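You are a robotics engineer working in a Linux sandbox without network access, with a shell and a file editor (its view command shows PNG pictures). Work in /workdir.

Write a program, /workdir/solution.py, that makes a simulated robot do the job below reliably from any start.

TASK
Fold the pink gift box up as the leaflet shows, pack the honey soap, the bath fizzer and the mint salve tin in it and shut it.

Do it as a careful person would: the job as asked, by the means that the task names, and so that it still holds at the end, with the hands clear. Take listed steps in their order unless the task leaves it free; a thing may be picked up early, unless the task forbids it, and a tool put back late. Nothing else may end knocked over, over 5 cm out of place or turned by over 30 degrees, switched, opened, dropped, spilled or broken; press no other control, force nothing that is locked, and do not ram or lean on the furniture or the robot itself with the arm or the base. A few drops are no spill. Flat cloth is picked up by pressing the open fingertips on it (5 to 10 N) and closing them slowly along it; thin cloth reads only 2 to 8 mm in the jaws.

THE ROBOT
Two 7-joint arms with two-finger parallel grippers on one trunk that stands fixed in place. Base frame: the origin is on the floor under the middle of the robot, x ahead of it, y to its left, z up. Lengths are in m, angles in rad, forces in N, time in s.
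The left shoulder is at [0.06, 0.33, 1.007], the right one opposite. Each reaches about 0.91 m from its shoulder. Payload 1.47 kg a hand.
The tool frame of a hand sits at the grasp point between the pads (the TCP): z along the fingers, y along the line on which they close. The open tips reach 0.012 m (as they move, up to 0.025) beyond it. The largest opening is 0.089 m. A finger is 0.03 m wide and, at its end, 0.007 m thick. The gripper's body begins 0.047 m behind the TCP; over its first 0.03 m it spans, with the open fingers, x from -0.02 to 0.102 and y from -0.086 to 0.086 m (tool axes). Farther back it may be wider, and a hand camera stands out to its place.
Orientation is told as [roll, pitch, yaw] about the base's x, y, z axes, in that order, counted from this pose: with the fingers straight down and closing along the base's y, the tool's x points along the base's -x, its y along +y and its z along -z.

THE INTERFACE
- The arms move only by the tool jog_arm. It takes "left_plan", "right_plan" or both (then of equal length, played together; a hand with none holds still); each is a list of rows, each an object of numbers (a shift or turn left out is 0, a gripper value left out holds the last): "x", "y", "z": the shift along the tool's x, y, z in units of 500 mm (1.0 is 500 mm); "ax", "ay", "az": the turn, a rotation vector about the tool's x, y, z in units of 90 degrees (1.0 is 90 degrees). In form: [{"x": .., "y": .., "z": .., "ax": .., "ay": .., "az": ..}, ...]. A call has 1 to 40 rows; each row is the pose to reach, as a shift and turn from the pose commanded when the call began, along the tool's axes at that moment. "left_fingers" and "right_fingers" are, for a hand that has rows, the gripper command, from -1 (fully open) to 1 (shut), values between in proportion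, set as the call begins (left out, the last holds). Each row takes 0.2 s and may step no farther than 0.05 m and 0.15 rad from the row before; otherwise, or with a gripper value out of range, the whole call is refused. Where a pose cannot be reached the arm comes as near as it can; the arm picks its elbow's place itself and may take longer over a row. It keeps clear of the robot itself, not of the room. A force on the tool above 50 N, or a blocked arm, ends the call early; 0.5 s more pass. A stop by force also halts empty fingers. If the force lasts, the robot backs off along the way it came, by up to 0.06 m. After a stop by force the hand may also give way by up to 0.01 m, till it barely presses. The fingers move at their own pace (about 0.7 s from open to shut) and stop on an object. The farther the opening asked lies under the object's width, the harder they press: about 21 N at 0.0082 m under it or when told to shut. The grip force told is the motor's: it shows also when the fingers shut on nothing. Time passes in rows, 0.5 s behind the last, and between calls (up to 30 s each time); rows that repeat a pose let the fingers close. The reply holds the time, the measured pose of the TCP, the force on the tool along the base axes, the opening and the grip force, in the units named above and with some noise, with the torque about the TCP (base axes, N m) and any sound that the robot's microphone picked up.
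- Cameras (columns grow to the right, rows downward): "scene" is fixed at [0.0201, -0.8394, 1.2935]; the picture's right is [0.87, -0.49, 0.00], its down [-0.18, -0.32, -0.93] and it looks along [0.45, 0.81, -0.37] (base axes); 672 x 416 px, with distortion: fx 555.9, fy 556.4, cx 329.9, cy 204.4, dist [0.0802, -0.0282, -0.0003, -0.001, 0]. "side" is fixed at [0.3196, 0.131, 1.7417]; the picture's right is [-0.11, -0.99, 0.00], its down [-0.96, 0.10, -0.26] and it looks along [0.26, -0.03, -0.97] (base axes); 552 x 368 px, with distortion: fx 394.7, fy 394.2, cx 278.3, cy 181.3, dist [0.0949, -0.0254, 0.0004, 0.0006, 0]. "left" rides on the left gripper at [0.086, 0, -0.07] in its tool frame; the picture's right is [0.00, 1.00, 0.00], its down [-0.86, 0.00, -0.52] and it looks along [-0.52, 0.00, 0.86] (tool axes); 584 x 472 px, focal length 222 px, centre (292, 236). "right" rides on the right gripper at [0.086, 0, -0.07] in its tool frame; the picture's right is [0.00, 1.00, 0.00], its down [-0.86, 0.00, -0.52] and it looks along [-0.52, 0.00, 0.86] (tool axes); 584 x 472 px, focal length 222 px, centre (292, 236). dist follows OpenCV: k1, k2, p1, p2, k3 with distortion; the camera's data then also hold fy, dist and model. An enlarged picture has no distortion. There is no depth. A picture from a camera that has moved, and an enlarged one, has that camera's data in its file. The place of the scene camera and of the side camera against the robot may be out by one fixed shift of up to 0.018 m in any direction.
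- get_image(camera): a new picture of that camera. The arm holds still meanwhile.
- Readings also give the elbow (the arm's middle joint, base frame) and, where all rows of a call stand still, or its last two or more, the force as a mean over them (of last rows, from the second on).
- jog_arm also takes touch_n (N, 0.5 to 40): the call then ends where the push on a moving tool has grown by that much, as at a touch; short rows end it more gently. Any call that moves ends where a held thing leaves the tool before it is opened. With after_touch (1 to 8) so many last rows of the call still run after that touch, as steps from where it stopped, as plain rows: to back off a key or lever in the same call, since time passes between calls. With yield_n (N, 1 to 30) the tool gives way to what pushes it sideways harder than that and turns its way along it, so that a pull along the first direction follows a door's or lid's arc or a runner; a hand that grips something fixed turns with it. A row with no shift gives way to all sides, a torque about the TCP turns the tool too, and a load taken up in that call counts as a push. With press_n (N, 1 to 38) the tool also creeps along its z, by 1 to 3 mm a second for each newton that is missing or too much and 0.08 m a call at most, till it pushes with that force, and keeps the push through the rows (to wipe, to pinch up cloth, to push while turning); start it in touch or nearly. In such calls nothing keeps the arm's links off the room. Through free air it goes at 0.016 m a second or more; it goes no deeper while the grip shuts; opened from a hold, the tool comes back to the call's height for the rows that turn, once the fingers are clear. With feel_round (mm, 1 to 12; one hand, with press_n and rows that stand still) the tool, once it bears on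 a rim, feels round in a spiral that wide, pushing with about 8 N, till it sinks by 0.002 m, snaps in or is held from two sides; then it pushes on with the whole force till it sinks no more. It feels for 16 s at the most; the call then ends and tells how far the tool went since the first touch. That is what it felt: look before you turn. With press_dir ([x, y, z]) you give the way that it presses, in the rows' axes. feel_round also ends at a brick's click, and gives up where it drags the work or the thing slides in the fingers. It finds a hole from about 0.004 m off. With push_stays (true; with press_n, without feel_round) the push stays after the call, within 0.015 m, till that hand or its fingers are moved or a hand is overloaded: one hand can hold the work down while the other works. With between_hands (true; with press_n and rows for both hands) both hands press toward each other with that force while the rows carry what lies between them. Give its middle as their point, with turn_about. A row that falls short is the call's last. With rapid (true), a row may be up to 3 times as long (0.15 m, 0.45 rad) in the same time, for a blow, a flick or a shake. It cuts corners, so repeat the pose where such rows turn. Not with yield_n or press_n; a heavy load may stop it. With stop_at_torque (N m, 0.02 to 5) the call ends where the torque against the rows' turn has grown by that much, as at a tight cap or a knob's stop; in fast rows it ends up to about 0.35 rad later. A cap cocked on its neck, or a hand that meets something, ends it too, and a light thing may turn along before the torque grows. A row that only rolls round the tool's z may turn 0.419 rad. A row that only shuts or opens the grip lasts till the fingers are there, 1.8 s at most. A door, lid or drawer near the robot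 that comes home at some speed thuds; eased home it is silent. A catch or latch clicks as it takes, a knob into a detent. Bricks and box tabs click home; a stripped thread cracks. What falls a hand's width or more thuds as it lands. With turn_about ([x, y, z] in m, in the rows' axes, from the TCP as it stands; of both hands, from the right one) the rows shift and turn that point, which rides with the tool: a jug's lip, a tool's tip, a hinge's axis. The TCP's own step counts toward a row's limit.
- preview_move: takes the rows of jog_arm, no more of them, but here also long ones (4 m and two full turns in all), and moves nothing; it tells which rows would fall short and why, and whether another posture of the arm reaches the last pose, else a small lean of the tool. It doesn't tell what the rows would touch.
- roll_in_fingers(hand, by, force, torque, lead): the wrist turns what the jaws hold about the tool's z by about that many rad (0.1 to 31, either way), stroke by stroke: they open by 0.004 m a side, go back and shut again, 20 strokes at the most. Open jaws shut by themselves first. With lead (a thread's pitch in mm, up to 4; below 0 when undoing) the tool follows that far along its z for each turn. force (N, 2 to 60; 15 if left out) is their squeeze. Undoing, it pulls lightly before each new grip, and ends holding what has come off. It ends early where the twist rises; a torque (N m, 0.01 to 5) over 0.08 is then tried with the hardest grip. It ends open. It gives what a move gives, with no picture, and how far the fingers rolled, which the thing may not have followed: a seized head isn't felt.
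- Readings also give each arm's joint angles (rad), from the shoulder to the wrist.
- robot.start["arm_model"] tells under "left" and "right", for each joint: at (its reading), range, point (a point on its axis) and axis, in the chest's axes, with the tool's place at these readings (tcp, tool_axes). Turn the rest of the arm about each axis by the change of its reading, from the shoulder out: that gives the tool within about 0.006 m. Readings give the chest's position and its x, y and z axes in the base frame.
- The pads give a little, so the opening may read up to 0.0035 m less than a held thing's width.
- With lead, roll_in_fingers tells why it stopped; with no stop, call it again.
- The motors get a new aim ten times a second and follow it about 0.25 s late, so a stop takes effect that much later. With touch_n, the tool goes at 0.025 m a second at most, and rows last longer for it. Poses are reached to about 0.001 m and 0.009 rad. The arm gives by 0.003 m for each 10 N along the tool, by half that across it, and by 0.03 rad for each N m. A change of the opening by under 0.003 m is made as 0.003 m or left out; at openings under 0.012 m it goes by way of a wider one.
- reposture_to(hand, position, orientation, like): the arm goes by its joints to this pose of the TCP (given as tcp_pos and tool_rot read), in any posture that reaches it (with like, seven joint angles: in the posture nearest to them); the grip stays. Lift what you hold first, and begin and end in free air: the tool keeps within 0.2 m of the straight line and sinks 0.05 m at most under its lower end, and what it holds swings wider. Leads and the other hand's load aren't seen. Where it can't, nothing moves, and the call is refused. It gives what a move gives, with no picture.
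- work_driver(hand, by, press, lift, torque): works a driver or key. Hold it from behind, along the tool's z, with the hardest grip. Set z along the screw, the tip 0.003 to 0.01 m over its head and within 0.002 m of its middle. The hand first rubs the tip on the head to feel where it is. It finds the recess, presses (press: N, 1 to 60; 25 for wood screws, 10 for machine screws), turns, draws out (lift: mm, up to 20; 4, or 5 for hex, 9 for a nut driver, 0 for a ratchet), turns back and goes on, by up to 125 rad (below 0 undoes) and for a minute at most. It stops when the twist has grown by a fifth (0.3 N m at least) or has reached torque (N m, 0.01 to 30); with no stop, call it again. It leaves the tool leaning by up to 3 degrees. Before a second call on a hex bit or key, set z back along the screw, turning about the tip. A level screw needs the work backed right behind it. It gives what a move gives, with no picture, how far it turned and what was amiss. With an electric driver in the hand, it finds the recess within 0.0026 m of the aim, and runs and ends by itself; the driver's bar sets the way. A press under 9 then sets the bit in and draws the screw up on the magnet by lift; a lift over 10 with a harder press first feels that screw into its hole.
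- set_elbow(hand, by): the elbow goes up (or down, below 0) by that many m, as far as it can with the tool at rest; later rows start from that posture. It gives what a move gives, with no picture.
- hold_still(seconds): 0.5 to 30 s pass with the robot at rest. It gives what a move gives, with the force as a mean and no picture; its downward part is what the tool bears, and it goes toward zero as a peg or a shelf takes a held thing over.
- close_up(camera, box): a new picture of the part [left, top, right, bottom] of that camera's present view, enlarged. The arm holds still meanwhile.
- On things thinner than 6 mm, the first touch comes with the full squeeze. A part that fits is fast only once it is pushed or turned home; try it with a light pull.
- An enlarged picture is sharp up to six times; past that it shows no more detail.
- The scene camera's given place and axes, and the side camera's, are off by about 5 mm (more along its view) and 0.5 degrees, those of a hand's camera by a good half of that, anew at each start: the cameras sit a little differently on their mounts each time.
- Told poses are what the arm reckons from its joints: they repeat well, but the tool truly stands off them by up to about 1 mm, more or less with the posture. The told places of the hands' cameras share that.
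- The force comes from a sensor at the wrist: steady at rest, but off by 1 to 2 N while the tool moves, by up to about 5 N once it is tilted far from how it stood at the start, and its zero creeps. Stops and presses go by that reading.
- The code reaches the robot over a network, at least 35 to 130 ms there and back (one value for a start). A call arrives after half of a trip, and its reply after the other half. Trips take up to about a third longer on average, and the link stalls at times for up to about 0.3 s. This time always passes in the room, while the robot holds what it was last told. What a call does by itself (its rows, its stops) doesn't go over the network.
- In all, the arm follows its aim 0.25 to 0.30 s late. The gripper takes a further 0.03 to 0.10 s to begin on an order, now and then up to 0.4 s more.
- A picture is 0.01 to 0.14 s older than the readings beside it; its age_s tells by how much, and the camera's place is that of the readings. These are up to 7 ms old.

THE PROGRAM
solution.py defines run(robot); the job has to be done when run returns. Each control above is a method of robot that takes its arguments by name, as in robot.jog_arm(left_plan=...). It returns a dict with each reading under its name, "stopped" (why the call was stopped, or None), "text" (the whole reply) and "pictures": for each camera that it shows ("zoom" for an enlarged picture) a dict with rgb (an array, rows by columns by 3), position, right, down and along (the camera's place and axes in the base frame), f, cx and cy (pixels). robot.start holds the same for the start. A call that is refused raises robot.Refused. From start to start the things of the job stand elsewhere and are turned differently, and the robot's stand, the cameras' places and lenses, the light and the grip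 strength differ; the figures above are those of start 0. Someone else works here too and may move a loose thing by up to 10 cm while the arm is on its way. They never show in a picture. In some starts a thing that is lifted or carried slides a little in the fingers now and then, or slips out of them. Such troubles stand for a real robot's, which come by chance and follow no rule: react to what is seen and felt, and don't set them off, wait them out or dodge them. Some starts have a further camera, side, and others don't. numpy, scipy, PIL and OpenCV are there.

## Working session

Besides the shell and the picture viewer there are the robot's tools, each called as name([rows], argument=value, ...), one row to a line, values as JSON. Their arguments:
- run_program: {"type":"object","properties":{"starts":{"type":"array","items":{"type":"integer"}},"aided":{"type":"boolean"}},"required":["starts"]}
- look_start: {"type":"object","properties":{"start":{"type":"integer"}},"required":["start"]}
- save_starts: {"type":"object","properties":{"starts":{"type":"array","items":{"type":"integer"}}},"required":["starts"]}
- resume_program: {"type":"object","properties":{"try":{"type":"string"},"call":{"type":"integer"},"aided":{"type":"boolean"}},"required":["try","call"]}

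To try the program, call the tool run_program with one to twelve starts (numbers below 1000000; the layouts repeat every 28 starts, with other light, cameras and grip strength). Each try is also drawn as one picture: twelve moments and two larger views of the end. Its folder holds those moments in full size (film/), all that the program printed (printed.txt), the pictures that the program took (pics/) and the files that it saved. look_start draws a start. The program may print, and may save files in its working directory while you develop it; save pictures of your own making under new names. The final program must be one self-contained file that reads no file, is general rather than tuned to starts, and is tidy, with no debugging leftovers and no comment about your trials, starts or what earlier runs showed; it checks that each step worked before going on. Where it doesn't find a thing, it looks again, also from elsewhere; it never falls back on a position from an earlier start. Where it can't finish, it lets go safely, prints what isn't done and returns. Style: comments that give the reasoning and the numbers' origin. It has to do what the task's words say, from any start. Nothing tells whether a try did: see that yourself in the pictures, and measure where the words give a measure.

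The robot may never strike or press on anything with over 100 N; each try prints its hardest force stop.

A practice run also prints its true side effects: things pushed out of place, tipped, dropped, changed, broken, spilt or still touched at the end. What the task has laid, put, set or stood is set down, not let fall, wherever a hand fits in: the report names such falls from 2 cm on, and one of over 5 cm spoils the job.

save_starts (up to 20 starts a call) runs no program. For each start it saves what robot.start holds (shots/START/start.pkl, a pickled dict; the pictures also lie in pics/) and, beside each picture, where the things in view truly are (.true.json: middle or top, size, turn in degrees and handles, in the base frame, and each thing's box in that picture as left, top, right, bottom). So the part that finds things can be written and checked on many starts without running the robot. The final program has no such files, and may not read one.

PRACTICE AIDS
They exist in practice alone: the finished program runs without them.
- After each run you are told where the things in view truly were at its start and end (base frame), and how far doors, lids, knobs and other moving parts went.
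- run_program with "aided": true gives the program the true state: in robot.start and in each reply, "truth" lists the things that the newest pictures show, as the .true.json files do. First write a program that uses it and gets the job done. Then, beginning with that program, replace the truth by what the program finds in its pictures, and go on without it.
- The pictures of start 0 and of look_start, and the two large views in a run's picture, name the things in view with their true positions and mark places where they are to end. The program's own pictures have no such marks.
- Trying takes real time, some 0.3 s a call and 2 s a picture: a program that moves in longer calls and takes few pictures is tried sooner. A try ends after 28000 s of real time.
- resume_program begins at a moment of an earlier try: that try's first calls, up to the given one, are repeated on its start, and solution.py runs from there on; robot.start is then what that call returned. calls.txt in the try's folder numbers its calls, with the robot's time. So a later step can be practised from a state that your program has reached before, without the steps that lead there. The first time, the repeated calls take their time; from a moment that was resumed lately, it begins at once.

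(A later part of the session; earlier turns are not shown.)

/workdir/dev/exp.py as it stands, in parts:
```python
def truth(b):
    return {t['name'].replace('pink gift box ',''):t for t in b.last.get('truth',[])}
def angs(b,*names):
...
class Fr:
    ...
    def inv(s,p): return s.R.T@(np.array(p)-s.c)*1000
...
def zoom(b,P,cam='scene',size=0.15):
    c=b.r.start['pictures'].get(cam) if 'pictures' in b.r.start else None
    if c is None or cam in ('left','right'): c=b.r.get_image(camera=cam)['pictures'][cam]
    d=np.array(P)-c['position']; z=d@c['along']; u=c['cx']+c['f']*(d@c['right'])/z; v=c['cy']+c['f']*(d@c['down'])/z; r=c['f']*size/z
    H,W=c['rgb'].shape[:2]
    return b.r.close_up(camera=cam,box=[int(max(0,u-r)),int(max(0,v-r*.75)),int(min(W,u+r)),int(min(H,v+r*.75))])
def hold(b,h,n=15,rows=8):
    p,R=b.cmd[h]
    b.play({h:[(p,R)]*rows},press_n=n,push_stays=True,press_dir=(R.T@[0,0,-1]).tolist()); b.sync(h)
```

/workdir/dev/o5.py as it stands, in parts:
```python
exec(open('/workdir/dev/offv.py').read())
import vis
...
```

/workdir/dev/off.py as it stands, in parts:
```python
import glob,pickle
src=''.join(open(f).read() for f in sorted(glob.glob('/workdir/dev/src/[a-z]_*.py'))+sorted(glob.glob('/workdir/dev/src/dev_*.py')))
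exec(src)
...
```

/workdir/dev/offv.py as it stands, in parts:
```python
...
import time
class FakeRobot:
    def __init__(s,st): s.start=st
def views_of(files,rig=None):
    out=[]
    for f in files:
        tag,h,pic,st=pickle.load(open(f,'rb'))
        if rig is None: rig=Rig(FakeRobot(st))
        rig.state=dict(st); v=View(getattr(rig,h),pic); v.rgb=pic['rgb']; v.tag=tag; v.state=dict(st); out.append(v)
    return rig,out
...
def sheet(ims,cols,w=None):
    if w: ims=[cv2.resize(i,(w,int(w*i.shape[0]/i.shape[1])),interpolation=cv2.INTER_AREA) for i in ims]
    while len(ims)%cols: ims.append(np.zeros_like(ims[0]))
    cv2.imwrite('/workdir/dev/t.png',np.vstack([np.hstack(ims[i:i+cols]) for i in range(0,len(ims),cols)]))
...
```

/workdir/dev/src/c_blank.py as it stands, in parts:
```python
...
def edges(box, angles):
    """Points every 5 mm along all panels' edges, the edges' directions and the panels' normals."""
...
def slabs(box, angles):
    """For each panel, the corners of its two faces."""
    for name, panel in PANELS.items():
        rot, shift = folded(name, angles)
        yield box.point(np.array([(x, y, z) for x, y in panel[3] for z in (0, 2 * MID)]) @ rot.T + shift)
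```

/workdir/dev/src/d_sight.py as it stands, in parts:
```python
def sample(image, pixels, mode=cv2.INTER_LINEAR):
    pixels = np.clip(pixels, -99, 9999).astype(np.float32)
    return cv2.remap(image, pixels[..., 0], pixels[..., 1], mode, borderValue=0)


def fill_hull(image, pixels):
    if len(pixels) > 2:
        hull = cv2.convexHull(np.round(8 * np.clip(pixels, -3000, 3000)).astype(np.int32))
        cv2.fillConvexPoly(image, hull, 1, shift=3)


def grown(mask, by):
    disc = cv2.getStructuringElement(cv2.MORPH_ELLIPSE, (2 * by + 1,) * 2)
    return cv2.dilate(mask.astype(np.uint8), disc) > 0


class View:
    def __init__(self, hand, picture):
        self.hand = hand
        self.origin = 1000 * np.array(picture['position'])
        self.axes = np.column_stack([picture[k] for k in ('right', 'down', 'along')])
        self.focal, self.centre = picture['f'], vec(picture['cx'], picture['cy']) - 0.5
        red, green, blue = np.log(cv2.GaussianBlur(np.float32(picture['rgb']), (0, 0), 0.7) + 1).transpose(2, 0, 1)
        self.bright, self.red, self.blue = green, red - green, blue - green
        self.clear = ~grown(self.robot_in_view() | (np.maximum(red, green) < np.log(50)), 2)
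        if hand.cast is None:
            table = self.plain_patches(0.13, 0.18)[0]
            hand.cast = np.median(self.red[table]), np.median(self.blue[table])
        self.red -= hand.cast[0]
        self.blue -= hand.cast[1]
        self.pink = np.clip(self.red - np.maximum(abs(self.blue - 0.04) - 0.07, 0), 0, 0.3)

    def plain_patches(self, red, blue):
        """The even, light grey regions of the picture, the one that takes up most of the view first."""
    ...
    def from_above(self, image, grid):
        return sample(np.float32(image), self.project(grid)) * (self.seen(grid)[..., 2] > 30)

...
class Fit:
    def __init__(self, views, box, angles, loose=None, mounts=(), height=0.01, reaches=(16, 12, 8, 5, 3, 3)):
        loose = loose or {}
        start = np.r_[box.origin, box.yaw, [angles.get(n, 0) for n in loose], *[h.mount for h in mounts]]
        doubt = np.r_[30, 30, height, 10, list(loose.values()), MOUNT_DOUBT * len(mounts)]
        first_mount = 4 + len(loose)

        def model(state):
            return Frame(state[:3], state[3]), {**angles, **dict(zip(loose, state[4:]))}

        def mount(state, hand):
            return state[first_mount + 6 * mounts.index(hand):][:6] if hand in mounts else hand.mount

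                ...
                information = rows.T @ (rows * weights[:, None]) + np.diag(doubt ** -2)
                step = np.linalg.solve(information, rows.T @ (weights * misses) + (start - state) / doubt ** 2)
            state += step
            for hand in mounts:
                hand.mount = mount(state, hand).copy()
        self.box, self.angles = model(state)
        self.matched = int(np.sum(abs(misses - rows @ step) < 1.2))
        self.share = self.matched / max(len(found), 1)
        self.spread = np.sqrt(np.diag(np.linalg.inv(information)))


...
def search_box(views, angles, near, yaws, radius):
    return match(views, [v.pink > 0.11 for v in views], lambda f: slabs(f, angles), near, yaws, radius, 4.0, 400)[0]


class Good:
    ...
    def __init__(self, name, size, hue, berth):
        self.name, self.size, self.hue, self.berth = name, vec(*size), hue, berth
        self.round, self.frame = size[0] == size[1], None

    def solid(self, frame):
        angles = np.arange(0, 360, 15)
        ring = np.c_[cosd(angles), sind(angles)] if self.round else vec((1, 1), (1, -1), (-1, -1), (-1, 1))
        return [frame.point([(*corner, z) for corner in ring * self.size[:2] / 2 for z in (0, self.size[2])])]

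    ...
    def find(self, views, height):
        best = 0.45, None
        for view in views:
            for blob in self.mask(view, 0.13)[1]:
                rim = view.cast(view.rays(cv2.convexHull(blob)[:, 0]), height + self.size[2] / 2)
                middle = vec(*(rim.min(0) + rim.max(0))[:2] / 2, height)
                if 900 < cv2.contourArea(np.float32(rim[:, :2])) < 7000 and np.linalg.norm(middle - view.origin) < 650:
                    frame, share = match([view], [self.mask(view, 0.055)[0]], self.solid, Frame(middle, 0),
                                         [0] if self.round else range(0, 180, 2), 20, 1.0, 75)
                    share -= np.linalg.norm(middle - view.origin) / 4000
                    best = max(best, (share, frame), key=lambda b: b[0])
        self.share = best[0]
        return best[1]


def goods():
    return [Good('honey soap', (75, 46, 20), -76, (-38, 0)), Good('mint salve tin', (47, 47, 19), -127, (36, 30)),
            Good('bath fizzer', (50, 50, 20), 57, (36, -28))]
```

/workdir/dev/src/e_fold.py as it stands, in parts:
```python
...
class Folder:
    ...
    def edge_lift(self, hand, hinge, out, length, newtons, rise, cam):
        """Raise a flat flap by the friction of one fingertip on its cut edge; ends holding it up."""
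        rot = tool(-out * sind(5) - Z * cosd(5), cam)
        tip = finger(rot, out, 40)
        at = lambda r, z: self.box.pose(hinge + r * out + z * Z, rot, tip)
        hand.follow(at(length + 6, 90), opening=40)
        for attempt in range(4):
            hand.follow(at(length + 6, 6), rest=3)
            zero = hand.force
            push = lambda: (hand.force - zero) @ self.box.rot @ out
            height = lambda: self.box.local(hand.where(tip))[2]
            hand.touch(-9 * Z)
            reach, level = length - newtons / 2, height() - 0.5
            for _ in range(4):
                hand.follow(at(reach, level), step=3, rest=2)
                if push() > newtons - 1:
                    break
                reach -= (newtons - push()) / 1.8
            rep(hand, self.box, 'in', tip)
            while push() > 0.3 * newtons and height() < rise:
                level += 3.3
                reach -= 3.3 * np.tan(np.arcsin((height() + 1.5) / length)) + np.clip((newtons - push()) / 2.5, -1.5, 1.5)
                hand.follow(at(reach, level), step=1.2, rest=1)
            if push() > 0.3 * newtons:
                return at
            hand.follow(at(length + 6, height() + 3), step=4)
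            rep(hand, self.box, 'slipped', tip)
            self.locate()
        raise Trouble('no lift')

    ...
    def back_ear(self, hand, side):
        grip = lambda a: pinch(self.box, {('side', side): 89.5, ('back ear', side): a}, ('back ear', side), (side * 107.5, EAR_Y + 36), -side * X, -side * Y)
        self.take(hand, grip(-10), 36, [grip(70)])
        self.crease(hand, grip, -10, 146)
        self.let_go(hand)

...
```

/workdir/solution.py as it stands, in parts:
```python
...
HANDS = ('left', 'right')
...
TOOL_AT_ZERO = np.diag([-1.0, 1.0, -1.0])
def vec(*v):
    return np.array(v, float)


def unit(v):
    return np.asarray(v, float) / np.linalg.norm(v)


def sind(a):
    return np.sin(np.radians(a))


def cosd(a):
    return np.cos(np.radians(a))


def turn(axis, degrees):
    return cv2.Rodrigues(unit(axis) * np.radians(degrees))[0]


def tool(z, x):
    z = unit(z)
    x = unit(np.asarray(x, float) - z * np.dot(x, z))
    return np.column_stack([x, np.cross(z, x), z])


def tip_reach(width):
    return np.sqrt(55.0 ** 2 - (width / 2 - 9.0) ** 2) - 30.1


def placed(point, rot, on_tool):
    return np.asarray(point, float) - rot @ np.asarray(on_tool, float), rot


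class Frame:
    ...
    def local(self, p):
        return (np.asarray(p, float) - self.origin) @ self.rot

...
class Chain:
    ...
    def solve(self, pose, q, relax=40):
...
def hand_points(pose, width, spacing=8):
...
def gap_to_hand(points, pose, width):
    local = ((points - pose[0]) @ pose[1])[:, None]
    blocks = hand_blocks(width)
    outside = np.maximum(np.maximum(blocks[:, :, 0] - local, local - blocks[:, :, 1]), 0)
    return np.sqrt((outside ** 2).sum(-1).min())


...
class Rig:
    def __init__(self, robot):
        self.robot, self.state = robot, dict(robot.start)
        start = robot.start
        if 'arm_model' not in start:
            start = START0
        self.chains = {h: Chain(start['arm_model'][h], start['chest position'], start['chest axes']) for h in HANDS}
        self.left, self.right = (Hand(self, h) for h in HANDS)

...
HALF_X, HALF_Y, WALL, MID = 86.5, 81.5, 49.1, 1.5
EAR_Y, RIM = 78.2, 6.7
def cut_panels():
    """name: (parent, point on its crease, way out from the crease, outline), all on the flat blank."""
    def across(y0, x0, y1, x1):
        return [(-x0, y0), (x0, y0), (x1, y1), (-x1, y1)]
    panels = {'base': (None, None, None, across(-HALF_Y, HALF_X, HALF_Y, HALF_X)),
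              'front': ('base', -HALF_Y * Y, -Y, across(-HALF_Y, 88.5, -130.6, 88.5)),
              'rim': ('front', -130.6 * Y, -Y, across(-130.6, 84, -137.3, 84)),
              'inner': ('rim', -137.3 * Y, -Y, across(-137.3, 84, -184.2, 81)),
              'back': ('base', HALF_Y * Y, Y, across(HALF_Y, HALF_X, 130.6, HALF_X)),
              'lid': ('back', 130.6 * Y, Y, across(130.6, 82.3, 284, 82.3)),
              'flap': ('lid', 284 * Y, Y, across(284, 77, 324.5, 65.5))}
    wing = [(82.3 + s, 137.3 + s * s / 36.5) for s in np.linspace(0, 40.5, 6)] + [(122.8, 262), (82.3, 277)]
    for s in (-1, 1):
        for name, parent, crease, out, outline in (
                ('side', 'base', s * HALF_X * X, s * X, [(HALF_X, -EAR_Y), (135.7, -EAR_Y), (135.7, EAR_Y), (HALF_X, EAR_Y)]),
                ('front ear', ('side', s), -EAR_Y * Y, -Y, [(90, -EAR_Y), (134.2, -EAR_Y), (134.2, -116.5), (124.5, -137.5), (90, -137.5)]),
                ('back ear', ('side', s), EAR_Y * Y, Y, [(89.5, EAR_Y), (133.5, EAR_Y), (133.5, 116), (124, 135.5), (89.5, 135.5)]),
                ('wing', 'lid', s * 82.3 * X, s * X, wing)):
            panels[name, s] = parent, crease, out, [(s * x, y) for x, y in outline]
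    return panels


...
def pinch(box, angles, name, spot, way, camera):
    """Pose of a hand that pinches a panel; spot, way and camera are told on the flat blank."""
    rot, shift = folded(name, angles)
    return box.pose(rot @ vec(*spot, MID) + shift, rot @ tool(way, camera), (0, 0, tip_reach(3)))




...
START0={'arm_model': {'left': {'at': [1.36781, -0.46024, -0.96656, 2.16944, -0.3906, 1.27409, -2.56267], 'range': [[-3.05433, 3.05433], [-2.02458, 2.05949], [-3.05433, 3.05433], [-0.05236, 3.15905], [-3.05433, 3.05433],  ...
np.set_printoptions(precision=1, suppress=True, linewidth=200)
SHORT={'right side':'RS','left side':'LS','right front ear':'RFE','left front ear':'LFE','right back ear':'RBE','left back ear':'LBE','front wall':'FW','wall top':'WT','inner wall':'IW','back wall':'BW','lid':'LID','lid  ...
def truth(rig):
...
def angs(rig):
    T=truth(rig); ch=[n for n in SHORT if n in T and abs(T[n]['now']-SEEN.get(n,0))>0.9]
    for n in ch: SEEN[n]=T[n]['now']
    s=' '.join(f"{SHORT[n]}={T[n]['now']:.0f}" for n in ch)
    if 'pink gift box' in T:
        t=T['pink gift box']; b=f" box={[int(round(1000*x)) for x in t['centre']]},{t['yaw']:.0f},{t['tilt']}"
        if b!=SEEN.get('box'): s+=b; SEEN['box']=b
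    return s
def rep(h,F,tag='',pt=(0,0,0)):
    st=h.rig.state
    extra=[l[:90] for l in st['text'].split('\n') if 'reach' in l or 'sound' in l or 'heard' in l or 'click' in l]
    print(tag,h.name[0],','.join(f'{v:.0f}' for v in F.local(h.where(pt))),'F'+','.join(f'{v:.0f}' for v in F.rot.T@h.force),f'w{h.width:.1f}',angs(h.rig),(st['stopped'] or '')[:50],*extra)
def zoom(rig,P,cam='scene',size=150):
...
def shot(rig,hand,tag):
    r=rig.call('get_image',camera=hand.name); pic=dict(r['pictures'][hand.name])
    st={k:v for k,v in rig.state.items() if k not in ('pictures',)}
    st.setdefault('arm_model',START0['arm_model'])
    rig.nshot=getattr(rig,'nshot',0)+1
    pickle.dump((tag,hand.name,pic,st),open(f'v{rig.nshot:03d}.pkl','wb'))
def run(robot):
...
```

```bash
cd /workdir; mkdir -p dev/bak/src_042; cp dev/src/* dev/bak/src_042/; rm dev/src/e_fold.py
cat > dev/src/b_motion.py <<'E'


class Trouble(Exception):
    pass


def raised(pose, height):
    return pose[0] + height * Z, pose[1]


def backed(pose, by):
    return pose[0] - by * pose[1][:, 2], pose[1]


def upright(heading):
    """Fingers straight down, with the camera on the side that this heading (degrees from x) points to."""
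    return tool(-Z, vec(cosd(heading), sind(heading), 0))


class Hand:
    def __init__(self, rig, name):
        self.rig, self.name, self.chain = rig, name, rig.chains[name]
        self.side = 1 if name == 'left' else -1
        self.aim = self.pose
        self.loaded = False
        self.cast, self.mount = None, np.zeros(6)

    def read(self, key):
        return np.array(self.rig.state[f'{self.name}_{key}'])

    @property
    def pose(self):
        return (1000 * self.read('tcp_pos'),
                Rotation.from_euler('xyz', self.read('tool_rot')).as_matrix() @ TOOL_AT_ZERO)

    @property
    def width(self):
        return 1000 * float(self.read('width'))

    @property
    def force(self):
        return self.read('contact_force')

    def where(self, on_tool):
        p, rot = self.pose
        return p + rot @ np.asarray(on_tool, float)

    def look(self):
        view = View(self, self.rig.call('get_image', camera=self.name)['pictures'][self.name])
        keep(self.rig, self, view)  # DEV
        return view

    def attitude(self, rot):
        """A tool's lean from upright (a rotation vector) and its heading, counted so that the wrist never wraps."""
        axis = np.cross(-Z, rot[:, 2])
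        lean = axis * np.arccos(np.clip(-rot[2, 2], -1, 1)) / max(np.linalg.norm(axis), 1e-9)
        x, y, _ = cv2.Rodrigues(-lean)[0] @ rot[:, 0]
        least = -200 if self.side > 0 else -135
        return np.r_[lean, (np.degrees(np.arctan2(y, x)) - least) % 360 + least]

    def can_take(self, pose):
        to_shoulder = self.chain.points[0] - (pose[0] - 247 * pose[1][:, 2])
        along, across = np.hypot(*(to_shoulder @ pose[1])[:2]) - 76, to_shoulder @ pose[1][:, 2]
        middle = -20 if self.side > 0 else 45
        return 240 < np.hypot(along, across) < 680 and abs(self.attitude(pose[1])[3] - middle) <= 136

    def row(self, pose):
        p, rot = self.aim
        shift = rot.T @ (pose[0] - p) / 500
        twist = cv2.Rodrigues(rot.T @ pose[1])[0].ravel() / (np.pi / 2)
        return dict(zip(('x', 'y', 'z', 'ax', 'ay', 'az'), np.r_[shift, twist].tolist()))

    def follow(self, *poses, step=35.0, swing=7.0, opening=None, rest=0, may_stop=False, **options):
        path, last = [], self.aim
        for p, rot in poses:
            twist = cv2.Rodrigues(last[1].T @ rot)[0].ravel()
            count = int(np.ceil(max(np.linalg.norm(p - last[0]) / step,
                                    np.degrees(np.linalg.norm(twist)) / swing, 1)))
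            path += [(last[0] + (p - last[0]) * t, last[1] @ cv2.Rodrigues(twist * t)[0])
                     for t in np.arange(1, count + 1) / count]
            last = p, rot
        path += [last] * rest
        if opening is not None:
            options[f'{self.name}_fingers'] = float(np.clip(1 - opening / 44.45, -1, 1))
        false_alarms = 0
        while path:
            part = path[:40]
            reply = self.rig.call('jog_arm', **{f'{self.name}_plan': [self.row(p) for p in part]}, **options)
            stop = reply['stopped'] or ('out of reach' if 'out of reach' in reply['text'] else None)
            if not stop:
                self.aim, path = part[-1], path[40:]
                continue
            self.aim = self.pose
            if 'held thing' in stop and not self.loaded and false_alarms < 4:
                print('ALARM', stop[:60])  # DEV
                false_alarms += 1
                done = re.search(r'row (\d+)', stop)
                path = path[int(done.group(1)) - 1 if done else 0:]
            elif may_stop:
                return False
            else:
                print('STOP', reply['text'][:300], self.read('joint angles'))  # DEV
                raise Trouble(f'the {self.name} hand was stopped ({stop})')
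        return True

    def shift(self, by, **options):
        return self.follow((self.aim[0] + np.asarray(by, float), self.aim[1]), **options)

    def grip(self, opening):
        self.follow(opening=opening, rest=3)

    def touch(self, by, newtons=3.0):
        return not self.shift(by, step=2.5, touch_n=newtons, may_stop=True)

    def press(self, newtons, rows=8, shift=(0, 0, 0)):
        self.shift(shift, rest=rows, press_n=newtons, push_stays=True, press_dir=(self.aim[1].T @ -Z).tolist())
        self.aim = self.pose

    def let_up(self, by=15.0):
        self.aim = self.pose
        self.shift(by * Z)

    def sweep(self, pose, **options):
        """Straight to a pose, turning the way round that the wrist allows."""
        start, end = (np.r_[p, self.attitude(rot)] for p, rot in (self.aim, pose))
        count = 2 + int(max(abs(end[6] - start[6]) / 20, np.linalg.norm(end[3:6] - start[3:6]) / 0.35))
        way = np.linspace(start, end, count)[1:]
        return self.follow(*[(w[:3], cv2.Rodrigues(w[3:6])[0] @ upright(w[6])) for w in way], **options)

    def travel(self, pose, then=(), height=0):
        """Through free air, no lower than height, to a pose, in a posture that also suits the poses that follow."""
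        if self.aim[0][2] < height - 1:
            self.shift((height - self.aim[0][2]) * Z)
        above = raised(pose, max(height - pose[0][2], 0))
        poses = [above, *then]
        posture = self.chain.posture(poses[-1])[0]
        for earlier in poses[-2::-1]:
            posture = self.chain.solve(earlier, posture, relax=5)[0]
        angles = Rotation.from_matrix(above[1] @ TOOL_AT_ZERO.T).as_euler('xyz')
        try:
            stop = self.rig.call('reposture_to', hand=self.name, position=(above[0] / 1000).tolist(),
                                 orientation=angles.tolist(), like=posture.tolist())['stopped']
        except self.rig.robot.Refused as refusal:
            print('REFUSED', str(refusal)[:100])  # DEV
            self.sweep(above)
        else:
            self.aim = self.pose if stop else above
            if stop:
                raise Trouble(f'the {self.name} hand was stopped ({stop})')
        if above[0][2] > pose[0][2]:
            self.follow(pose)


class Rig:
    def __init__(self, robot):
        self.robot, self.state, self.clicks = robot, dict(robot.start), 0
        start = robot.start
        start = start if 'arm_model' in start else START0  # DEV
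        self.chains = {h: Chain(start['arm_model'][h], start['chest position'], start['chest axes']) for h in HANDS}
        self.hands = self.left, self.right = [Hand(self, h) for h in HANDS]

    def call(self, control, **arguments):
        reply = getattr(self.robot, control)(**arguments)
        self.state.update(reply)
        self.ncall = getattr(self, 'ncall', 0) + 1  # DEV
        self.clicks += sum(line.count('click') for line in reply['text'].split('\n') if 'heard' in line)
        return reply

    def wait(self, seconds):
        self.call('hold_still', seconds=seconds)
E
cat > dev/src/e_room.py <<'E'


def footprint(box, angles):
    return np.vstack([slab[::2, :2] for slab in slabs(box, angles)])


def between(start, goal):
    count = 2 + int(max(abs(goal.yaw - start.yaw) / 4, np.linalg.norm(goal.origin - start.origin) / 15))
    return [Frame(start.origin + t * (goal.origin - start.origin), start.yaw + t * (goal.yaw - start.yaw))
            for t in np.linspace(0, 1, count)]


class Table:
    """A map of the table's top: its front edge, and how far each place is from anything but table."""
    CORNER, CELL, SHAPE = vec(150, -600), 4.0, (360, 215)

    def __init__(self, views, box, goods):
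        x, y = np.meshgrid(*[self.CELL * np.arange(n) for n in self.SHAPE[::-1]])
        self.grid = np.dstack([x, y, 0 * x]) + np.r_[self.CORNER, box.origin[2]]
        loose = grown(self.painted([*slabs(box, {}), *[g.solid(g.frame)[0] for g in goods]]), 6)
        bare = np.zeros(self.SHAPE, bool)
        for view in views:
            for patch in view.plain_patches(0.03, 0.04):
                patch = view.from_above(patch, self.grid) > 0.5
                if np.sum(patch & loose) > 100:
                    bare |= patch
        begins = np.sum(bare[:, 1:] & ~bare[:, :-1] & ~loose[:, 1:], axis=0)
        self.edge = self.grid[0, 1 + np.convolve(begins, (1, 1, 1), 'same').argmax(), 0]
        foreign = cv2.morphologyEx(np.uint8(~bare & ~loose), cv2.MORPH_OPEN, np.ones((6, 6))) > 0
        behind_edge = self.grid[..., 0] > self.edge + 12
        self.to_obstacle = self.distances(foreign & behind_edge)
        self.to_rim = self.distances(foreign | ~behind_edge)

    def painted(self, shapes):
        mask = np.zeros(self.SHAPE, np.uint8)
        for shape in shapes:
            fill_hull(mask, (shape[:, :2] - self.CORNER) / self.CELL)
        return mask > 0

    def distances(self, mask):
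        return self.CELL * cv2.distanceTransform(np.uint8(~mask), cv2.DIST_L2, 5)

    def read(self, layer, points):
        points = np.asarray(points)[..., :2].reshape(-1, 1, 2)
        return np.concatenate([sample(layer, (part - self.CORNER) / self.CELL)[:, 0]
                               for part in np.array_split(points, len(points) // 30000 + 1)])
E
cat > dev/src/f_job.py <<'E'


OPEN = 89
SIDE, FRONT_EAR, BACK_EAR, WING = ({s: (name, s) for s in (-1, 1)} for name in ('side', 'front ear', 'back ear', 'wing'))


def finger(rot, toward, width):
    return vec(0, np.sign(rot[:, 1] @ toward) * width / 2, tip_reach(width))


def at_rest(angle):
    return 0.68 * (angle - 17)


class Job:
    def __init__(self, robot):
        self.rig = Rig(robot)
        self.left, self.right = self.rig.hands
        self.goods = goods()
        self.box, self.angles, self.locked = Frame((600, 150, 740), 0), {}, set()

    # ---- looking

    @property
    def level(self):
        return self.box.origin[2]

    def withdraw(self, hand):
        hand.travel((vec(430, 40 + 390 * hand.side, self.level + 260), upright(0)), height=self.level + 200)

    def fit(self, views, box, doubt=4):
        return Fit(views, box, self.angles, {name: doubt for name in self.angles if name not in self.locked})

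    def adopt(self, fit):
        self.box, self.angles = Frame(fit.box.origin, (fit.box.yaw + 100) % 360 - 100), fit.angles

    def locate(self, hand):
        fit = self.fit([hand.look()], self.box)
        seen(self, hand, fit)  # DEV
        if not fit.good or np.linalg.norm(fit.box.origin - self.box.origin) > 20:
            raise Trouble('the box is not where it was')
        self.adopt(fit)

    def survey(self):
        views = []
        for heading in (85, -90):
            for hand in self.rig.hands:
                hand.travel((vec(520, 65 + 235 * hand.side, 1100), upright(hand.side * heading)))
            views += [hand.look() for hand in self.rig.hands]
        fit = Fit(views, search_box(views, {}, self.box, range(0, 360, 5), 400), {}, height=30)
        seen(self, self.left, fit)  # DEV
        if fit.matched < 100:
            raise Trouble('the flat box is not to be seen')
        self.adopt(fit)
        for good in self.goods:
            good.frame = good.find(views, self.level) or self.hunt(good)
        self.table = Table(views, self.box, self.goods)
        self.station = Frame((max(520, self.table.edge + 75), 100, self.level), 0)

    def hunt(self, good):
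        for x, y, heading in ((520, -150, 0), (520, 60, 0), (620, -250, 90), (620, -100, -85), (480, -350, 180)):
            self.right.travel((vec(x, y, self.level + 300), upright(heading)), height=self.level + 250)
            frame = good.find([self.right.look()], self.level)
            if frame:
                return frame
        raise Trouble(f'the {good.name} is not to be seen')

    def over_box(self, hand, heading=0, height=180):
        pose = self.box.origin + height * Z, upright(heading)
        while not hand.can_take(pose) or pose[0][0] > self.station.origin[0] + 60:
            pose = pose[0] + 10 * unit((hand.chain.points[0] - pose[0]) * (1, 1, 0)), pose[1]
        hand.travel(pose, height=self.level + 180)

    def find_box(self, hand):
        for heading in (0, -85, 85):
            self.over_box(hand, heading, 260)
            views = [hand.look()]
            fit = self.fit(views, self.box)
            if not fit.good:
                fit = self.fit(views, search_box(views, self.angles, self.box, self.box.yaw + np.arange(-45, 46, 5), 160))
            seen(self, hand, fit)  # DEV
            if fit.good:
                return self.adopt(fit)
        raise Trouble('the box is not to be seen')

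    def calibrate(self, hand):
        views = []
        for heading in (-85, 0, 85):
            self.over_box(hand, heading * hand.side)
            views.append(hand.look())
        before = hand.mount
        fit = Fit(views, self.box, {}, mounts=[hand])
        seen(self, hand, fit)  # DEV
        print('mount', hand.mount)  # DEV
        if not fit.good:
            hand.mount = before
            raise Trouble('the box is not where it was')
        self.adopt(fit)
        self.withdraw(hand)

    # ---- making room

    def on_base(self):
        return placed(self.box.point((0, 0, 2 * MID)), upright(0), (0, 0, tip_reach(OPEN)))

    def feel_table(self):
        hand = self.left
        self.withdraw(self.right)
        self.find_box(hand)
        hand.follow(raised(self.on_base(), 120), raised(self.on_base(), 25), opening=OPEN)
        if not hand.touch(-50 * Z):
            raise Trouble('the table is not to be felt')
        hand.press(4, rows=4)
        level = hand.where((0, 0, tip_reach(hand.width)))[2] - 2 * MID
        print('level', level, 'edge', self.table.edge)  # DEV
        for frame in (self.box, self.station, *[good.frame for good in self.goods]):
            frame.origin[2] = level
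        hand.let_up(120)

    def first_lift(self):
        """Where to raise the first side and with which hand; also the frames that the box passes on its way."""
        table, yaw = self.table, self.box.yaw
        room = min(table.read(table.to_obstacle, footprint(self.box, {})).min() - 8, 15)
        for x, y in sorted(np.ndindex(21, 21), key=lambda c: np.hypot(c[0], c[1] - 10)):
            place = Frame(self.station.origin + 10 * vec(x, y - 10, 0), yaw)
            if table.read(table.to_rim, place.point([(-150, -40, 0), (-150, 40, 0)])).min() < 4:
                continue
            for lifter, holder in (self.rig.hands, self.rig.hands[::-1]):
                end = lifter.side * (1 if cosd(yaw) > 0 else -1)
                if (holder.can_take(raised(self.holding(-end, 40, place), 40))
                        and all(lifter.can_take(self.side_grip(-1, end, a, place)) for a in (70, 90))):
                    frames = between(self.box, place) + between(place, self.station)
                    points = np.vstack([footprint(f, {}) for f in frames])
                    if points[:, 0].min() > 205 and table.read(table.to_obstacle, points).min() >= room:
                        return place, lifter, holder, end, frames
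        raise Trouble('there is no room to fold the box')

    def make_room(self):
        table = self.table
        front = self.station.point([(x, y, 0) for x in (-45, 45) for y in (-225, 0)])
        to_work = table.distances(table.painted([front, *[s for f in self.first_lift()[4] for s in slabs(f, {})]]))
        for good in self.goods:
            if (table.read(to_work, good.solid(good.frame)[0]).min() > 20
                    and self.right.can_take((good.frame.origin + 25 * Z, upright(0)))):
                continue
            self.withdraw(self.left)
            self.pick(good)
            room = np.minimum(to_work, table.to_rim - 10)
            for other in self.goods:
                if other is not good:
                    room = np.minimum(room, table.distances(table.painted(other.solid(other.frame))) - 15)
            reach = np.linalg.norm(table.grid[..., :2] - self.right.chain.points[0][:2], axis=2)
            cost = (np.linalg.norm(table.grid - good.frame.origin, axis=2) + 30 * np.maximum(good.radius + 30 - room, 0)
                    + 30 * np.maximum(abs(reach - 525) - 145, 0))
            spot = table.grid[np.unravel_index(cost.argmin(), cost.shape)]
            self.set_down(good, Frame((*spot[:2], self.level), 0 if good.round else self.grasp_turn(good)), 28)
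        self.withdraw(self.right)

    def drag(self):
        hand = self.left
        for attempt in range(5):
            self.find_box(hand)
            way = self.first_lift()[0].origin - self.box.origin
            if np.linalg.norm(way) < 8:
                return
            hand.follow(raised(self.on_base(), 120), raised(self.on_base(), 15), raised(self.on_base(), 2), opening=OPEN)
            hand.press(8)
            hand.shift(1.1 * way, step=8, press_n=8)
            hand.let_up(20)
            self.box = Frame(self.box.origin + way, self.box.yaw)
        raise Trouble('the flat box does not slide')

    # ---- the goods

    def grasp(self, good, heading, lean, frame=None):
        rot = upright(heading) @ turn(Y, lean)
        return placed((frame or good.frame).origin + (4 + 15.5 * abs(sind(lean))) * Z, rot, (0, 0, tip_reach(good.size[1])))

    def choose_grasp(self, good):
        others = [np.vstack([np.linspace(a, b, 8) for a, b in zip(s, np.roll(s, 2, axis=0))])
                  for s in [g.solid(g.frame)[0] for g in self.goods if g is not good]]
        near = np.vstack([edges(self.box, self.angles)[0], *others])
        near = near[near[:, 2] > self.level + 8]
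        best = np.inf, None
        for heading in range(0, 360, 15) if good.round else good.frame.yaw + vec(0, 180):
            for lean in (0, 15, -15, 30, -30, 45, -45):
                pose = self.grasp(good, heading, lean)
                if self.right.can_take(pose) and abs(lean) < best[0]:
                    room = min(gap_to_hand(near, pose, OPEN),
                               self.table.read(self.table.to_obstacle, hand_points(pose, OPEN, 30)).min() + 15)
                    cost = abs(lean) + 5 * max(15 - room, 0) + abs(self.right.attitude(pose[1])[3] - 30) / 30
                    best = min(best, (cost, (heading, lean)), key=lambda b: b[0])
        if not best[1]:
            raise Trouble(f'the {good.name} is out of reach')
        return best[1]

    def pick(self, good):
        hand = self.right
        for attempt in range(8):
            heading, lean = self.choose_grasp(good)
            hover = backed(self.grasp(good, heading, lean), 100)
            hand.travel(hover, height=self.level + 130)
            hand.grip(OPEN)
            expected, good.frame = good.frame, good.find([hand.look()], self.level) or self.hunt(good)
            goodseen(self, good, heading, lean)  # DEV
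            turned = (good.frame.yaw - expected.yaw + 90) % 180 - 90
            if np.linalg.norm(good.frame.origin - expected.origin) > 15 or abs(turned) > 15 or hand.aim[0][2] > hover[0][2] + 5:
                continue
            good.hold = heading + turned, lean
            pose = self.grasp(good, *good.hold)
            hand.follow(backed(pose, 40))
            if hand.follow(pose, step=5, touch_n=8, may_stop=True):
                hand.grip(0)
                rep(self, hand, 'grasp')  # DEV
                if abs(hand.width - good.size[1]) < 6:
                    hand.loaded = True
                    return
                hand.grip(OPEN)
            hand.follow(backed(hand.aim, 100))
        raise Trouble(f'the {good.name} cannot be picked up')

    def grasp_turn(self, good):
        return good.hold[0]

    def set_down(self, good, frame, clearance, via=()):
        hand = self.right
        heading, lean = good.hold if frame.origin[2] == self.level else (frame.yaw, good.hold[1])
        pose = self.grasp(good, heading, lean, frame)
        lift = self.level + clearance - frame.origin[2]
        hand.shift(28 * Z, step=12)
        for point, height in via:
            hand.sweep(self.grasp(good, heading, lean, Frame(point + height * Z, 0)), step=25)
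        hand.sweep(raised(pose, lift), step=25)
        hand.follow(raised(pose, 8), step=10)
        hand.touch(-14 * Z, 2.5)
        rep(self, hand, 'down')  # DEV
        hand.loaded = False
        hand.grip(good.size[1] + 10)
        good.frame = frame
        hand.follow(backed(hand.aim, 30), backed(hand.aim, 100), step=15)

    def pack(self):
        self.withdraw(self.left)
        for good in self.goods:
            self.pick(good)
            gate = self.box.point((good.berth[0], -135, 0))
            self.set_down(good, Frame(self.box.point((*good.berth, 2 * MID)), self.box.yaw + 90), 59, [(gate, 28), (gate, 59)])

    # ---- holding the box

    def holding(self, end, offset, box=None):
        rot = tool(vec(0, -end * sind(33), -cosd(33)), end * Y)
        return (box or self.box).pose((0, end * offset, 13), rot, (0, 0, tip_reach(OPEN)))

    def hold_base(self, hand, end, newtons, offset=40, brace=(0, 0, 0)):
        spot = self.holding(end, offset)
        hand.travel(raised(spot, 130), height=self.level + 150)
        hand.follow(raised(spot, 80), spot, opening=OPEN)
        hand.press(newtons)
        for _ in range(4):
            sideways = hand.force * vec(1, 1, 0) + self.box.rot @ brace
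            if np.linalg.norm(sideways) < 2.5:
                break
            hand.press(newtons, rows=3, shift=sideways / 1.8)
        rep(self, hand, 'hold')  # DEV

    def leave_base(self, hand, end):
        hand.let_up(15)
        hand.follow(*[(hand.aim[0] + self.box.rot @ vec(0, end * y, z), hand.aim[1]) for y, z in ((60, 90), (140, 140))])

    def hold_rim(self, hand, x, newtons):
        hand.follow(self.astride((-78, 100), 40, 0, x), self.astride((-78, 60), 40, 0, x), opening=0)
        hand.press(newtons)
        rep(self, hand, 'rim', (0, 0, tip_reach(0)))  # DEV

    # ---- raising flat panels

    def edge_lift(self, hand, hinge, out, length, rise, camera):
        """Raise a flat flap by the friction of one fingertip on its cut edge; ends holding it up."""
        newtons, rot = 13, tool(-out * sind(5) - Z * cosd(5), camera)
        tip = finger(rot, out, 40)

        def at(reach, height):
            return self.box.pose(hinge + reach * out + height * Z, rot, tip)

        def push():
            return (hand.force - zero) @ self.box.rot @ out

        def height():
            return self.box.local(hand.where(tip))[2]

        for attempt in range(4):
            hand.follow(at(length + 6, 90), opening=40, rest=1)
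            self.locate(hand)
            hand.follow(at(length + 6, 7), rest=3)
            zero = hand.force
            hand.touch(-11 * Z)
            reach, level = length - newtons / 2, height() - 0.5
            for _ in range(4):
                hand.follow(at(reach, level), step=3, rest=2)
                if push() > newtons - 1:
                    break
                reach -= (newtons - push()) / 1.8
            rep(self, hand, 'in', tip)  # DEV
            while push() > 0.3 * newtons and height() < rise:
                level += 3.3
                reach -= 3.3 * np.tan(np.arcsin((height() + MID) / length)) + np.clip((newtons - push()) / 2.5, -1.5, 1.5)
                hand.follow(at(reach, level), step=1.2, rest=1)
            if push() > 0.3 * newtons:
                rep(self, hand, 'lifted', tip)  # DEV
                self.rig.wait(3)
                return at
            rep(self, hand, 'SLIPPED', tip)  # DEV
            hand.follow(at(length + 6, height() + 3), step=4)
        raise Trouble('a panel does not lift off the table')

    def side_grip(self, side, end, angle, box=None):
        return pinch(box or self.box, {SIDE[side]: angle}, SIDE[side], (side * (HALF_X + 32), end * 20), -side * X, end * Y)

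    def raise_side(self, lifter, holder, side, end):
        lifter.travel(self.box.pose((side * 120, end * 120, 160), tool(-Z, end * Y)), height=self.level + 160)
        self.locate(lifter)
        self.hold_base(holder, -end, 34, brace=4 * side * X)
        at = self.edge_lift(lifter, vec(side * HALF_X, end * 20, 0), side * X, 49.2, 33, end * Y)
        lifter.follow(at(36, 33.5), at(55, 20), at(55, 2), step=4)
        rep(self, lifter, 'set')  # DEV
        lifter.follow(*[at(46 * cosd(a) + MID * sind(a), 49.2 * sind(a) - 8.5 - a / 7) for a in range(15, 91, 3)], step=4)
        lifter.follow(self.side_grip(side, end, 90), step=5, opening=14)
        self.clamp(lifter, 'side')
        self.leave_base(holder, -end)

    def clamp(self, hand, what):
        hand.grip(0)
        rep(self, hand, 'pinch')  # DEV
        if hand.width < 1.5:
            raise Trouble(f'the fingers missed the {what}')

    def crease(self, hand, grip, start, angle, seconds):
        hand.follow(*[grip(a) for a in np.linspace(start, angle, 24)[1:]])
        self.rig.wait(seconds)
        rep(self, hand, 'twisted')  # DEV
        hand.follow(*[grip(a) for a in np.linspace(angle, at_rest(angle), 10)[1:]])

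    def let_go(self, hand, away=75):
        hand.grip(24)
        hand.follow(backed(hand.aim, away))
        rep(self, hand, 'free')  # DEV

    def crease_side(self, hand, side, end):
        self.crease(hand, lambda a: self.side_grip(side, end, a), 90, 149, 12)
        self.let_go(hand, 90)
        self.angles.update({SIDE[side]: 87, FRONT_EAR[side]: -10, BACK_EAR[side]: -10})

    def first_side(self):
        _, lifter, holder, end, _ = self.first_lift()
        self.raise_side(lifter, holder, -1, end)
        if self.box.yaw > 90 or holder is self.left:
            self.withdraw(holder)
        lifter.follow(*[self.side_grip(-1, end, 90, f) for f in between(self.box, self.station)[1:]], step=15)
        self.box = self.station
        rep(self, lifter, 'carried')  # DEV
        self.crease_side(lifter, -1, end)
        self.locate(lifter)

    def second_side(self):
        self.raise_side(self.left, self.right, 1, 1)
        self.crease_side(self.left, 1, 1)
        self.locate(self.left)

    def take(self, hand, grip, opening, what, then=(), away=70):
        hand.travel(backed(grip(), away), [grip(), *then], height=self.level + 100)
        hand.grip(opening)
        self.locate(hand)
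        hand.follow(backed(grip(), 45))
        hand.follow(grip(), step=15)
        self.clamp(hand, what)

    def fold_ear(self, hand, side, end):
        ear = (BACK_EAR if end > 0 else FRONT_EAR)[side]

        def grip(angle=None):
            angles = {SIDE[side]: 88.5, ear: self.angles[ear] if angle is None else angle}
            return pinch(self.box, angles, ear, (side * (HALF_X + 21), end * (EAR_Y + 36)), -side * X, -side * end * Y)

        self.take(hand, grip, 36, 'ear', [grip(70)])
        self.crease(hand, grip, self.angles[ear], 146, 10)
        self.let_go(hand)
        self.angles[ear] = 87

    def front_ears(self):
        self.hold_base(self.left, 1, 20, offset=100)
        for side in (1, -1):
            self.fold_ear(self.right, side, -1)

    def astride(self, inner, lean, width, x=0):
        rot = tool(Y * sind(lean) - Z * cosd(lean), X)
        return self.box.pose((x, *inner), rot, finger(rot, Y, width))

    def front_wall(self):
        hand = self.right
        hand.travel(self.box.pose((0, -160, 140), tool(-Z, X)))
        self.left.let_up(15)
        self.hold_base(self.left, 1, 34)
        at = self.edge_lift(hand, vec(0, -130.6, 0), -Y, 53.6, 38, X)
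        hand.follow(at(46, 38), at(60, 22), at(60, 2), step=4)
        rep(self, hand, 'set')  # DEV
        hand.follow(*[at(np.interp(a, (8, 30), (98, 95)) * cosd(a) - WALL, 98 * sind(a) - 11 - a / 7)
                      for a in range(8, 93, 4)], step=4)
        rep(self, hand, 'arc')  # DEV
        self.rig.wait(5)
        hand.follow(at(-10, 74), at(36, 62), at(60, 62), at(60, 110), step=12)
        rep(self, hand, 'free')  # DEV
        self.angles.update({'front': 26, 'rim': 27, 'inner': 9})

    def roll_front(self):
        hand = self.right
        self.locate(hand)
        self.rig.clicks = 0
        hand.follow(self.astride((-175, 110), 45, 50), opening=50)
        hand.follow(*[self.astride(p, 45, 50) for p in ((-175, 60), (-146, 62), (-114, 80), (-82, 85), (-62, 82))], step=8)
        for inner, z in (((-48, 75), 40), ((-38, 63), 37), ((-35, 48), 34), ((-38, 32), 28),
                         ((-46, 20), 20), ((-52, 15), 15), ((-58, 11), 11)):
            span = vec(*inner) - (-83, z)
            width, lean = np.linalg.norm(span), np.degrees(np.arctan2(span[1], span[0]))
            hand.follow(self.astride(inner, lean, width), step=3, swing=4, opening=width)
        rep(self, hand, 'rolled', finger(hand.aim[1], Y, hand.width))  # DEV
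        for y, width in ((-63, 20), (-68, 15), (-73, 0), (-77, 0), (-81, 0), (-85, 0)):
            hand.follow(self.astride((y, 10), 0, max(width, 10)), step=3, opening=width, rest=3)
            if hand.width < 10.5:
                break
        rep(self, hand, 'squeezed', finger(hand.aim[1], Y, hand.width))  # DEV
        hand.follow(self.astride((-63, 14), 0, 30), opening=30, rest=2)
        hand.shift(60 * Z)
        hand.follow(self.astride((-78, 75), 0, 0), opening=0, rest=3)
        hand.follow(self.astride((-78, 57), 0, 0))
        hand.press(18)
        rep(self, hand, f'clicks {self.rig.clicks}', (0, 0, tip_reach(0)))  # DEV
        hand.let_up(50)
        if self.rig.clicks < 2:
            raise Trouble('the tabs of the front wall did not click home')
        self.angles.update({name: 90 for name in ('front', 'rim', 'inner', *SIDE.values(), *FRONT_EAR.values())})
        self.locked |= {'front', 'rim', 'inner', *SIDE.values(), *FRONT_EAR.values()}
        self.leave_base(self.left, 1)

    def back_ears(self):
        self.locate(self.right)
        self.hold_rim(self.right, 30, 12)
        for side in (1, -1):
            self.fold_ear(self.left, side, 1)
        self.right.let_up(40)

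    def front_grip(self, box):
        return box.pose((0, -78.2, 20), tool(-Z, X), (0, 0, tip_reach(10)))

    def flap_grip(self, back, lid=0, angle=0, box=None):
        return pinch(box or self.box, {'back': back, 'lid': lid, 'flap': angle}, 'flap', (0, 300), -Y, X)

    def hold_front(self):
        hand = self.right
        hand.follow(raised(self.front_grip(self.box), 80), opening=30, rest=2)
        self.locate(hand)
        hand.follow(raised(self.front_grip(self.box), 45), self.front_grip(self.box), step=15)
        self.clamp(hand, 'front wall')
        hand.follow(*[raised(self.front_grip(f), 0.5) for f in between(self.box, self.station)[1:]], step=15)
        self.box = self.station

    def back_wall(self):
        left, right = self.left, self.right
        self.withdraw(left)
        self.hold_front()
        flat = self.box

        def tipped(angle):
            return flat.tipped(vec(0, -83, 0), angle)

        right.follow(*[self.front_grip(tipped(a)) for a in (5, 10, 15)], swing=3)
        rep(self, right, 'tipped')  # DEV
        grip = self.flap_grip(-2, -1, 0, tipped(15))
        left.travel(backed(grip, 60), [grip], height=self.level + 130)
        left.grip(50)
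        left.look()  # DEV
        left.follow(grip, step=15)
        self.clamp(left, 'flap')
        left.follow(*[backed(self.flap_grip(b, box=tipped(15)), 2) for b in range(5, 91, 5)], step=12)
        self.rig.wait(10)
        rep(self, left, 'raised')  # DEV
        left.follow(*[self.flap_grip(b, box=tipped(15)) for b in range(85, 45, -5)], step=15)
        self.let_go(left)
        right.follow(*[self.front_grip(tipped(a)) for a in (10, 5, 0)], swing=3)
        rep(self, right, 'level')  # DEV
        self.angles.update({'back': 37, 'lid': 0})

    def fold_wing(self, side):
        hand, wing = self.left, WING[side]

        def grip(angle=0, slant=18, sunk=0):
            angles = {'back': self.angles['back'] - sunk, 'lid': self.angles['lid'], wing: angle}
            return pinch(self.box, angles, wing, (side * 114.5, 240), -Y * cosd(slant) - side * X * sind(slant), -side * X)

        self.take(hand, grip, 80, 'wing', [grip(60)])
        self.crease(hand, grip, 0, 120, 6)
        hand.grip(24)
        hand.follow(*[grip(69, slant) for slant in (18, 35, 52, 68)])
        self.clamp(hand, 'wing')
        hand.follow(grip(69, 68, 6), grip(69, 68, 12), step=15)
        self.crease(hand, lambda a: grip(a, 68, 12), 69, 150, 10)
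        hand.follow(grip(90, 68, 6), grip(90, 68), step=15)
        self.let_go(hand)
        self.angles[wing] = 88

    def fold_flap(self):
        hand = self.left

        def grip(angle=0, sunk=0):
            return self.flap_grip(self.angles['back'] - sunk, self.angles['lid'], angle)

        self.take(hand, grip, 80, 'flap')
        hand.follow(*[grip(0, sunk) for sunk in (6, 12, 18)], step=15)
        self.crease(hand, lambda a: grip(a, 18), 0, 122, 6)
        hand.follow(*[grip(70, sunk) for sunk in (12, 6, 2)], step=15)
        self.let_go(hand)
        self.angles['flap'] = 70

    def lid_parts(self):
        for side in (-1, 1):
            self.fold_wing(side)
        self.fold_flap()
        self.right.grip(30)
        self.right.shift(100 * Z)
        self.locate(self.right)

    def lid_hand(self, spot, lean):
        rot = tool(-Y * sind(lean) - Z * cosd(lean), X)
        return self.box.pose((0, *spot), rot, finger(rot, -Y, OPEN))

    def on_lid(self, ajar, gap=0):
        lean = min(40, ajar + 7)
        reach = (OPEN * cosd(lean) - MID - gap) / cosd(ajar) if ajar <= 33 else np.interp(ajar, (33, 80), (73, 95))
        clear = MID + 6.3 * max(0, sind(ajar - lean))
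        return self.lid_hand((HALF_Y - reach * cosd(ajar) + clear * sind(ajar),
                              MID + WALL + reach * sind(ajar) + clear * cosd(ajar)), lean)

    def tucker(self, y, z):
        rot = tool(Y * sind(55) - Z * cosd(55), X)
        return self.box.pose((0, y, z), rot, (0, 6.3 * np.sign(rot[2, 1]), tip_reach(0)))

    def shut_lid(self):
        left, right = self.left, self.right
        right.travel(self.box.pose((0, -90, 150), tool(-Z, X)))
        self.locate(right)
        right.sweep(self.tucker(-130, 110), opening=0)
        right.follow(self.tucker(-100, 45), self.tucker(-84, 40), step=12)
        left.travel(self.lid_hand((310, 170), 40), height=self.level + 280)
        left.grip(OPEN)
        left.look()  # DEV
        left.follow(self.lid_hand((300, 90), 40))
        left.follow(*[self.lid_hand((HALF_Y + 5 + r * cosd(a), MID + r * sind(a)), 40)
                      for a in range(24, 89, 4) for r in [np.interp(a, (65, 88), (178, 145))]], step=12)
        rep(self, left, 'upright')  # DEV
        left.follow(*[self.on_lid(a, 5) for a in (80, 75, 70, 60, 55, 50, 45, 40, 35, 32, 27, 22)], step=6)
        rep(self, left, 'ajar')  # DEV
        right.follow(self.tucker(-105, 45), self.tucker(-108, 88), self.tucker(-88, 89), step=10)
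        self.box = Frame(self.box.point((0, 5, 0)), self.box.yaw)
        right.follow(self.tucker(-80, 86), self.tucker(-72, 83), self.tucker(-63, 80), step=3)
        rep(self, right, 'pushed')  # DEV
        for ajar, y, z in ((19, -63, 72), (16, -64, 66), (13, -67, 65), (10, -70, 65)):
            left.follow(self.on_lid(ajar), step=3)
            right.follow(self.tucker(y, z), step=3)
            rep(self, right, f'down {ajar} L{left.force}')  # DEV
        right.follow(self.tucker(-100, 70), self.tucker(-140, 110), step=10)
        for ajar in (6, 2, 0):
            left.follow(self.on_lid(ajar, 1), step=2)
            rep(self, left, f'home {ajar}')  # DEV
        self.rig.wait(5)
        left.let_up(10)
        left.shift(120 * Z)
        rep(self, left, 'up')  # DEV
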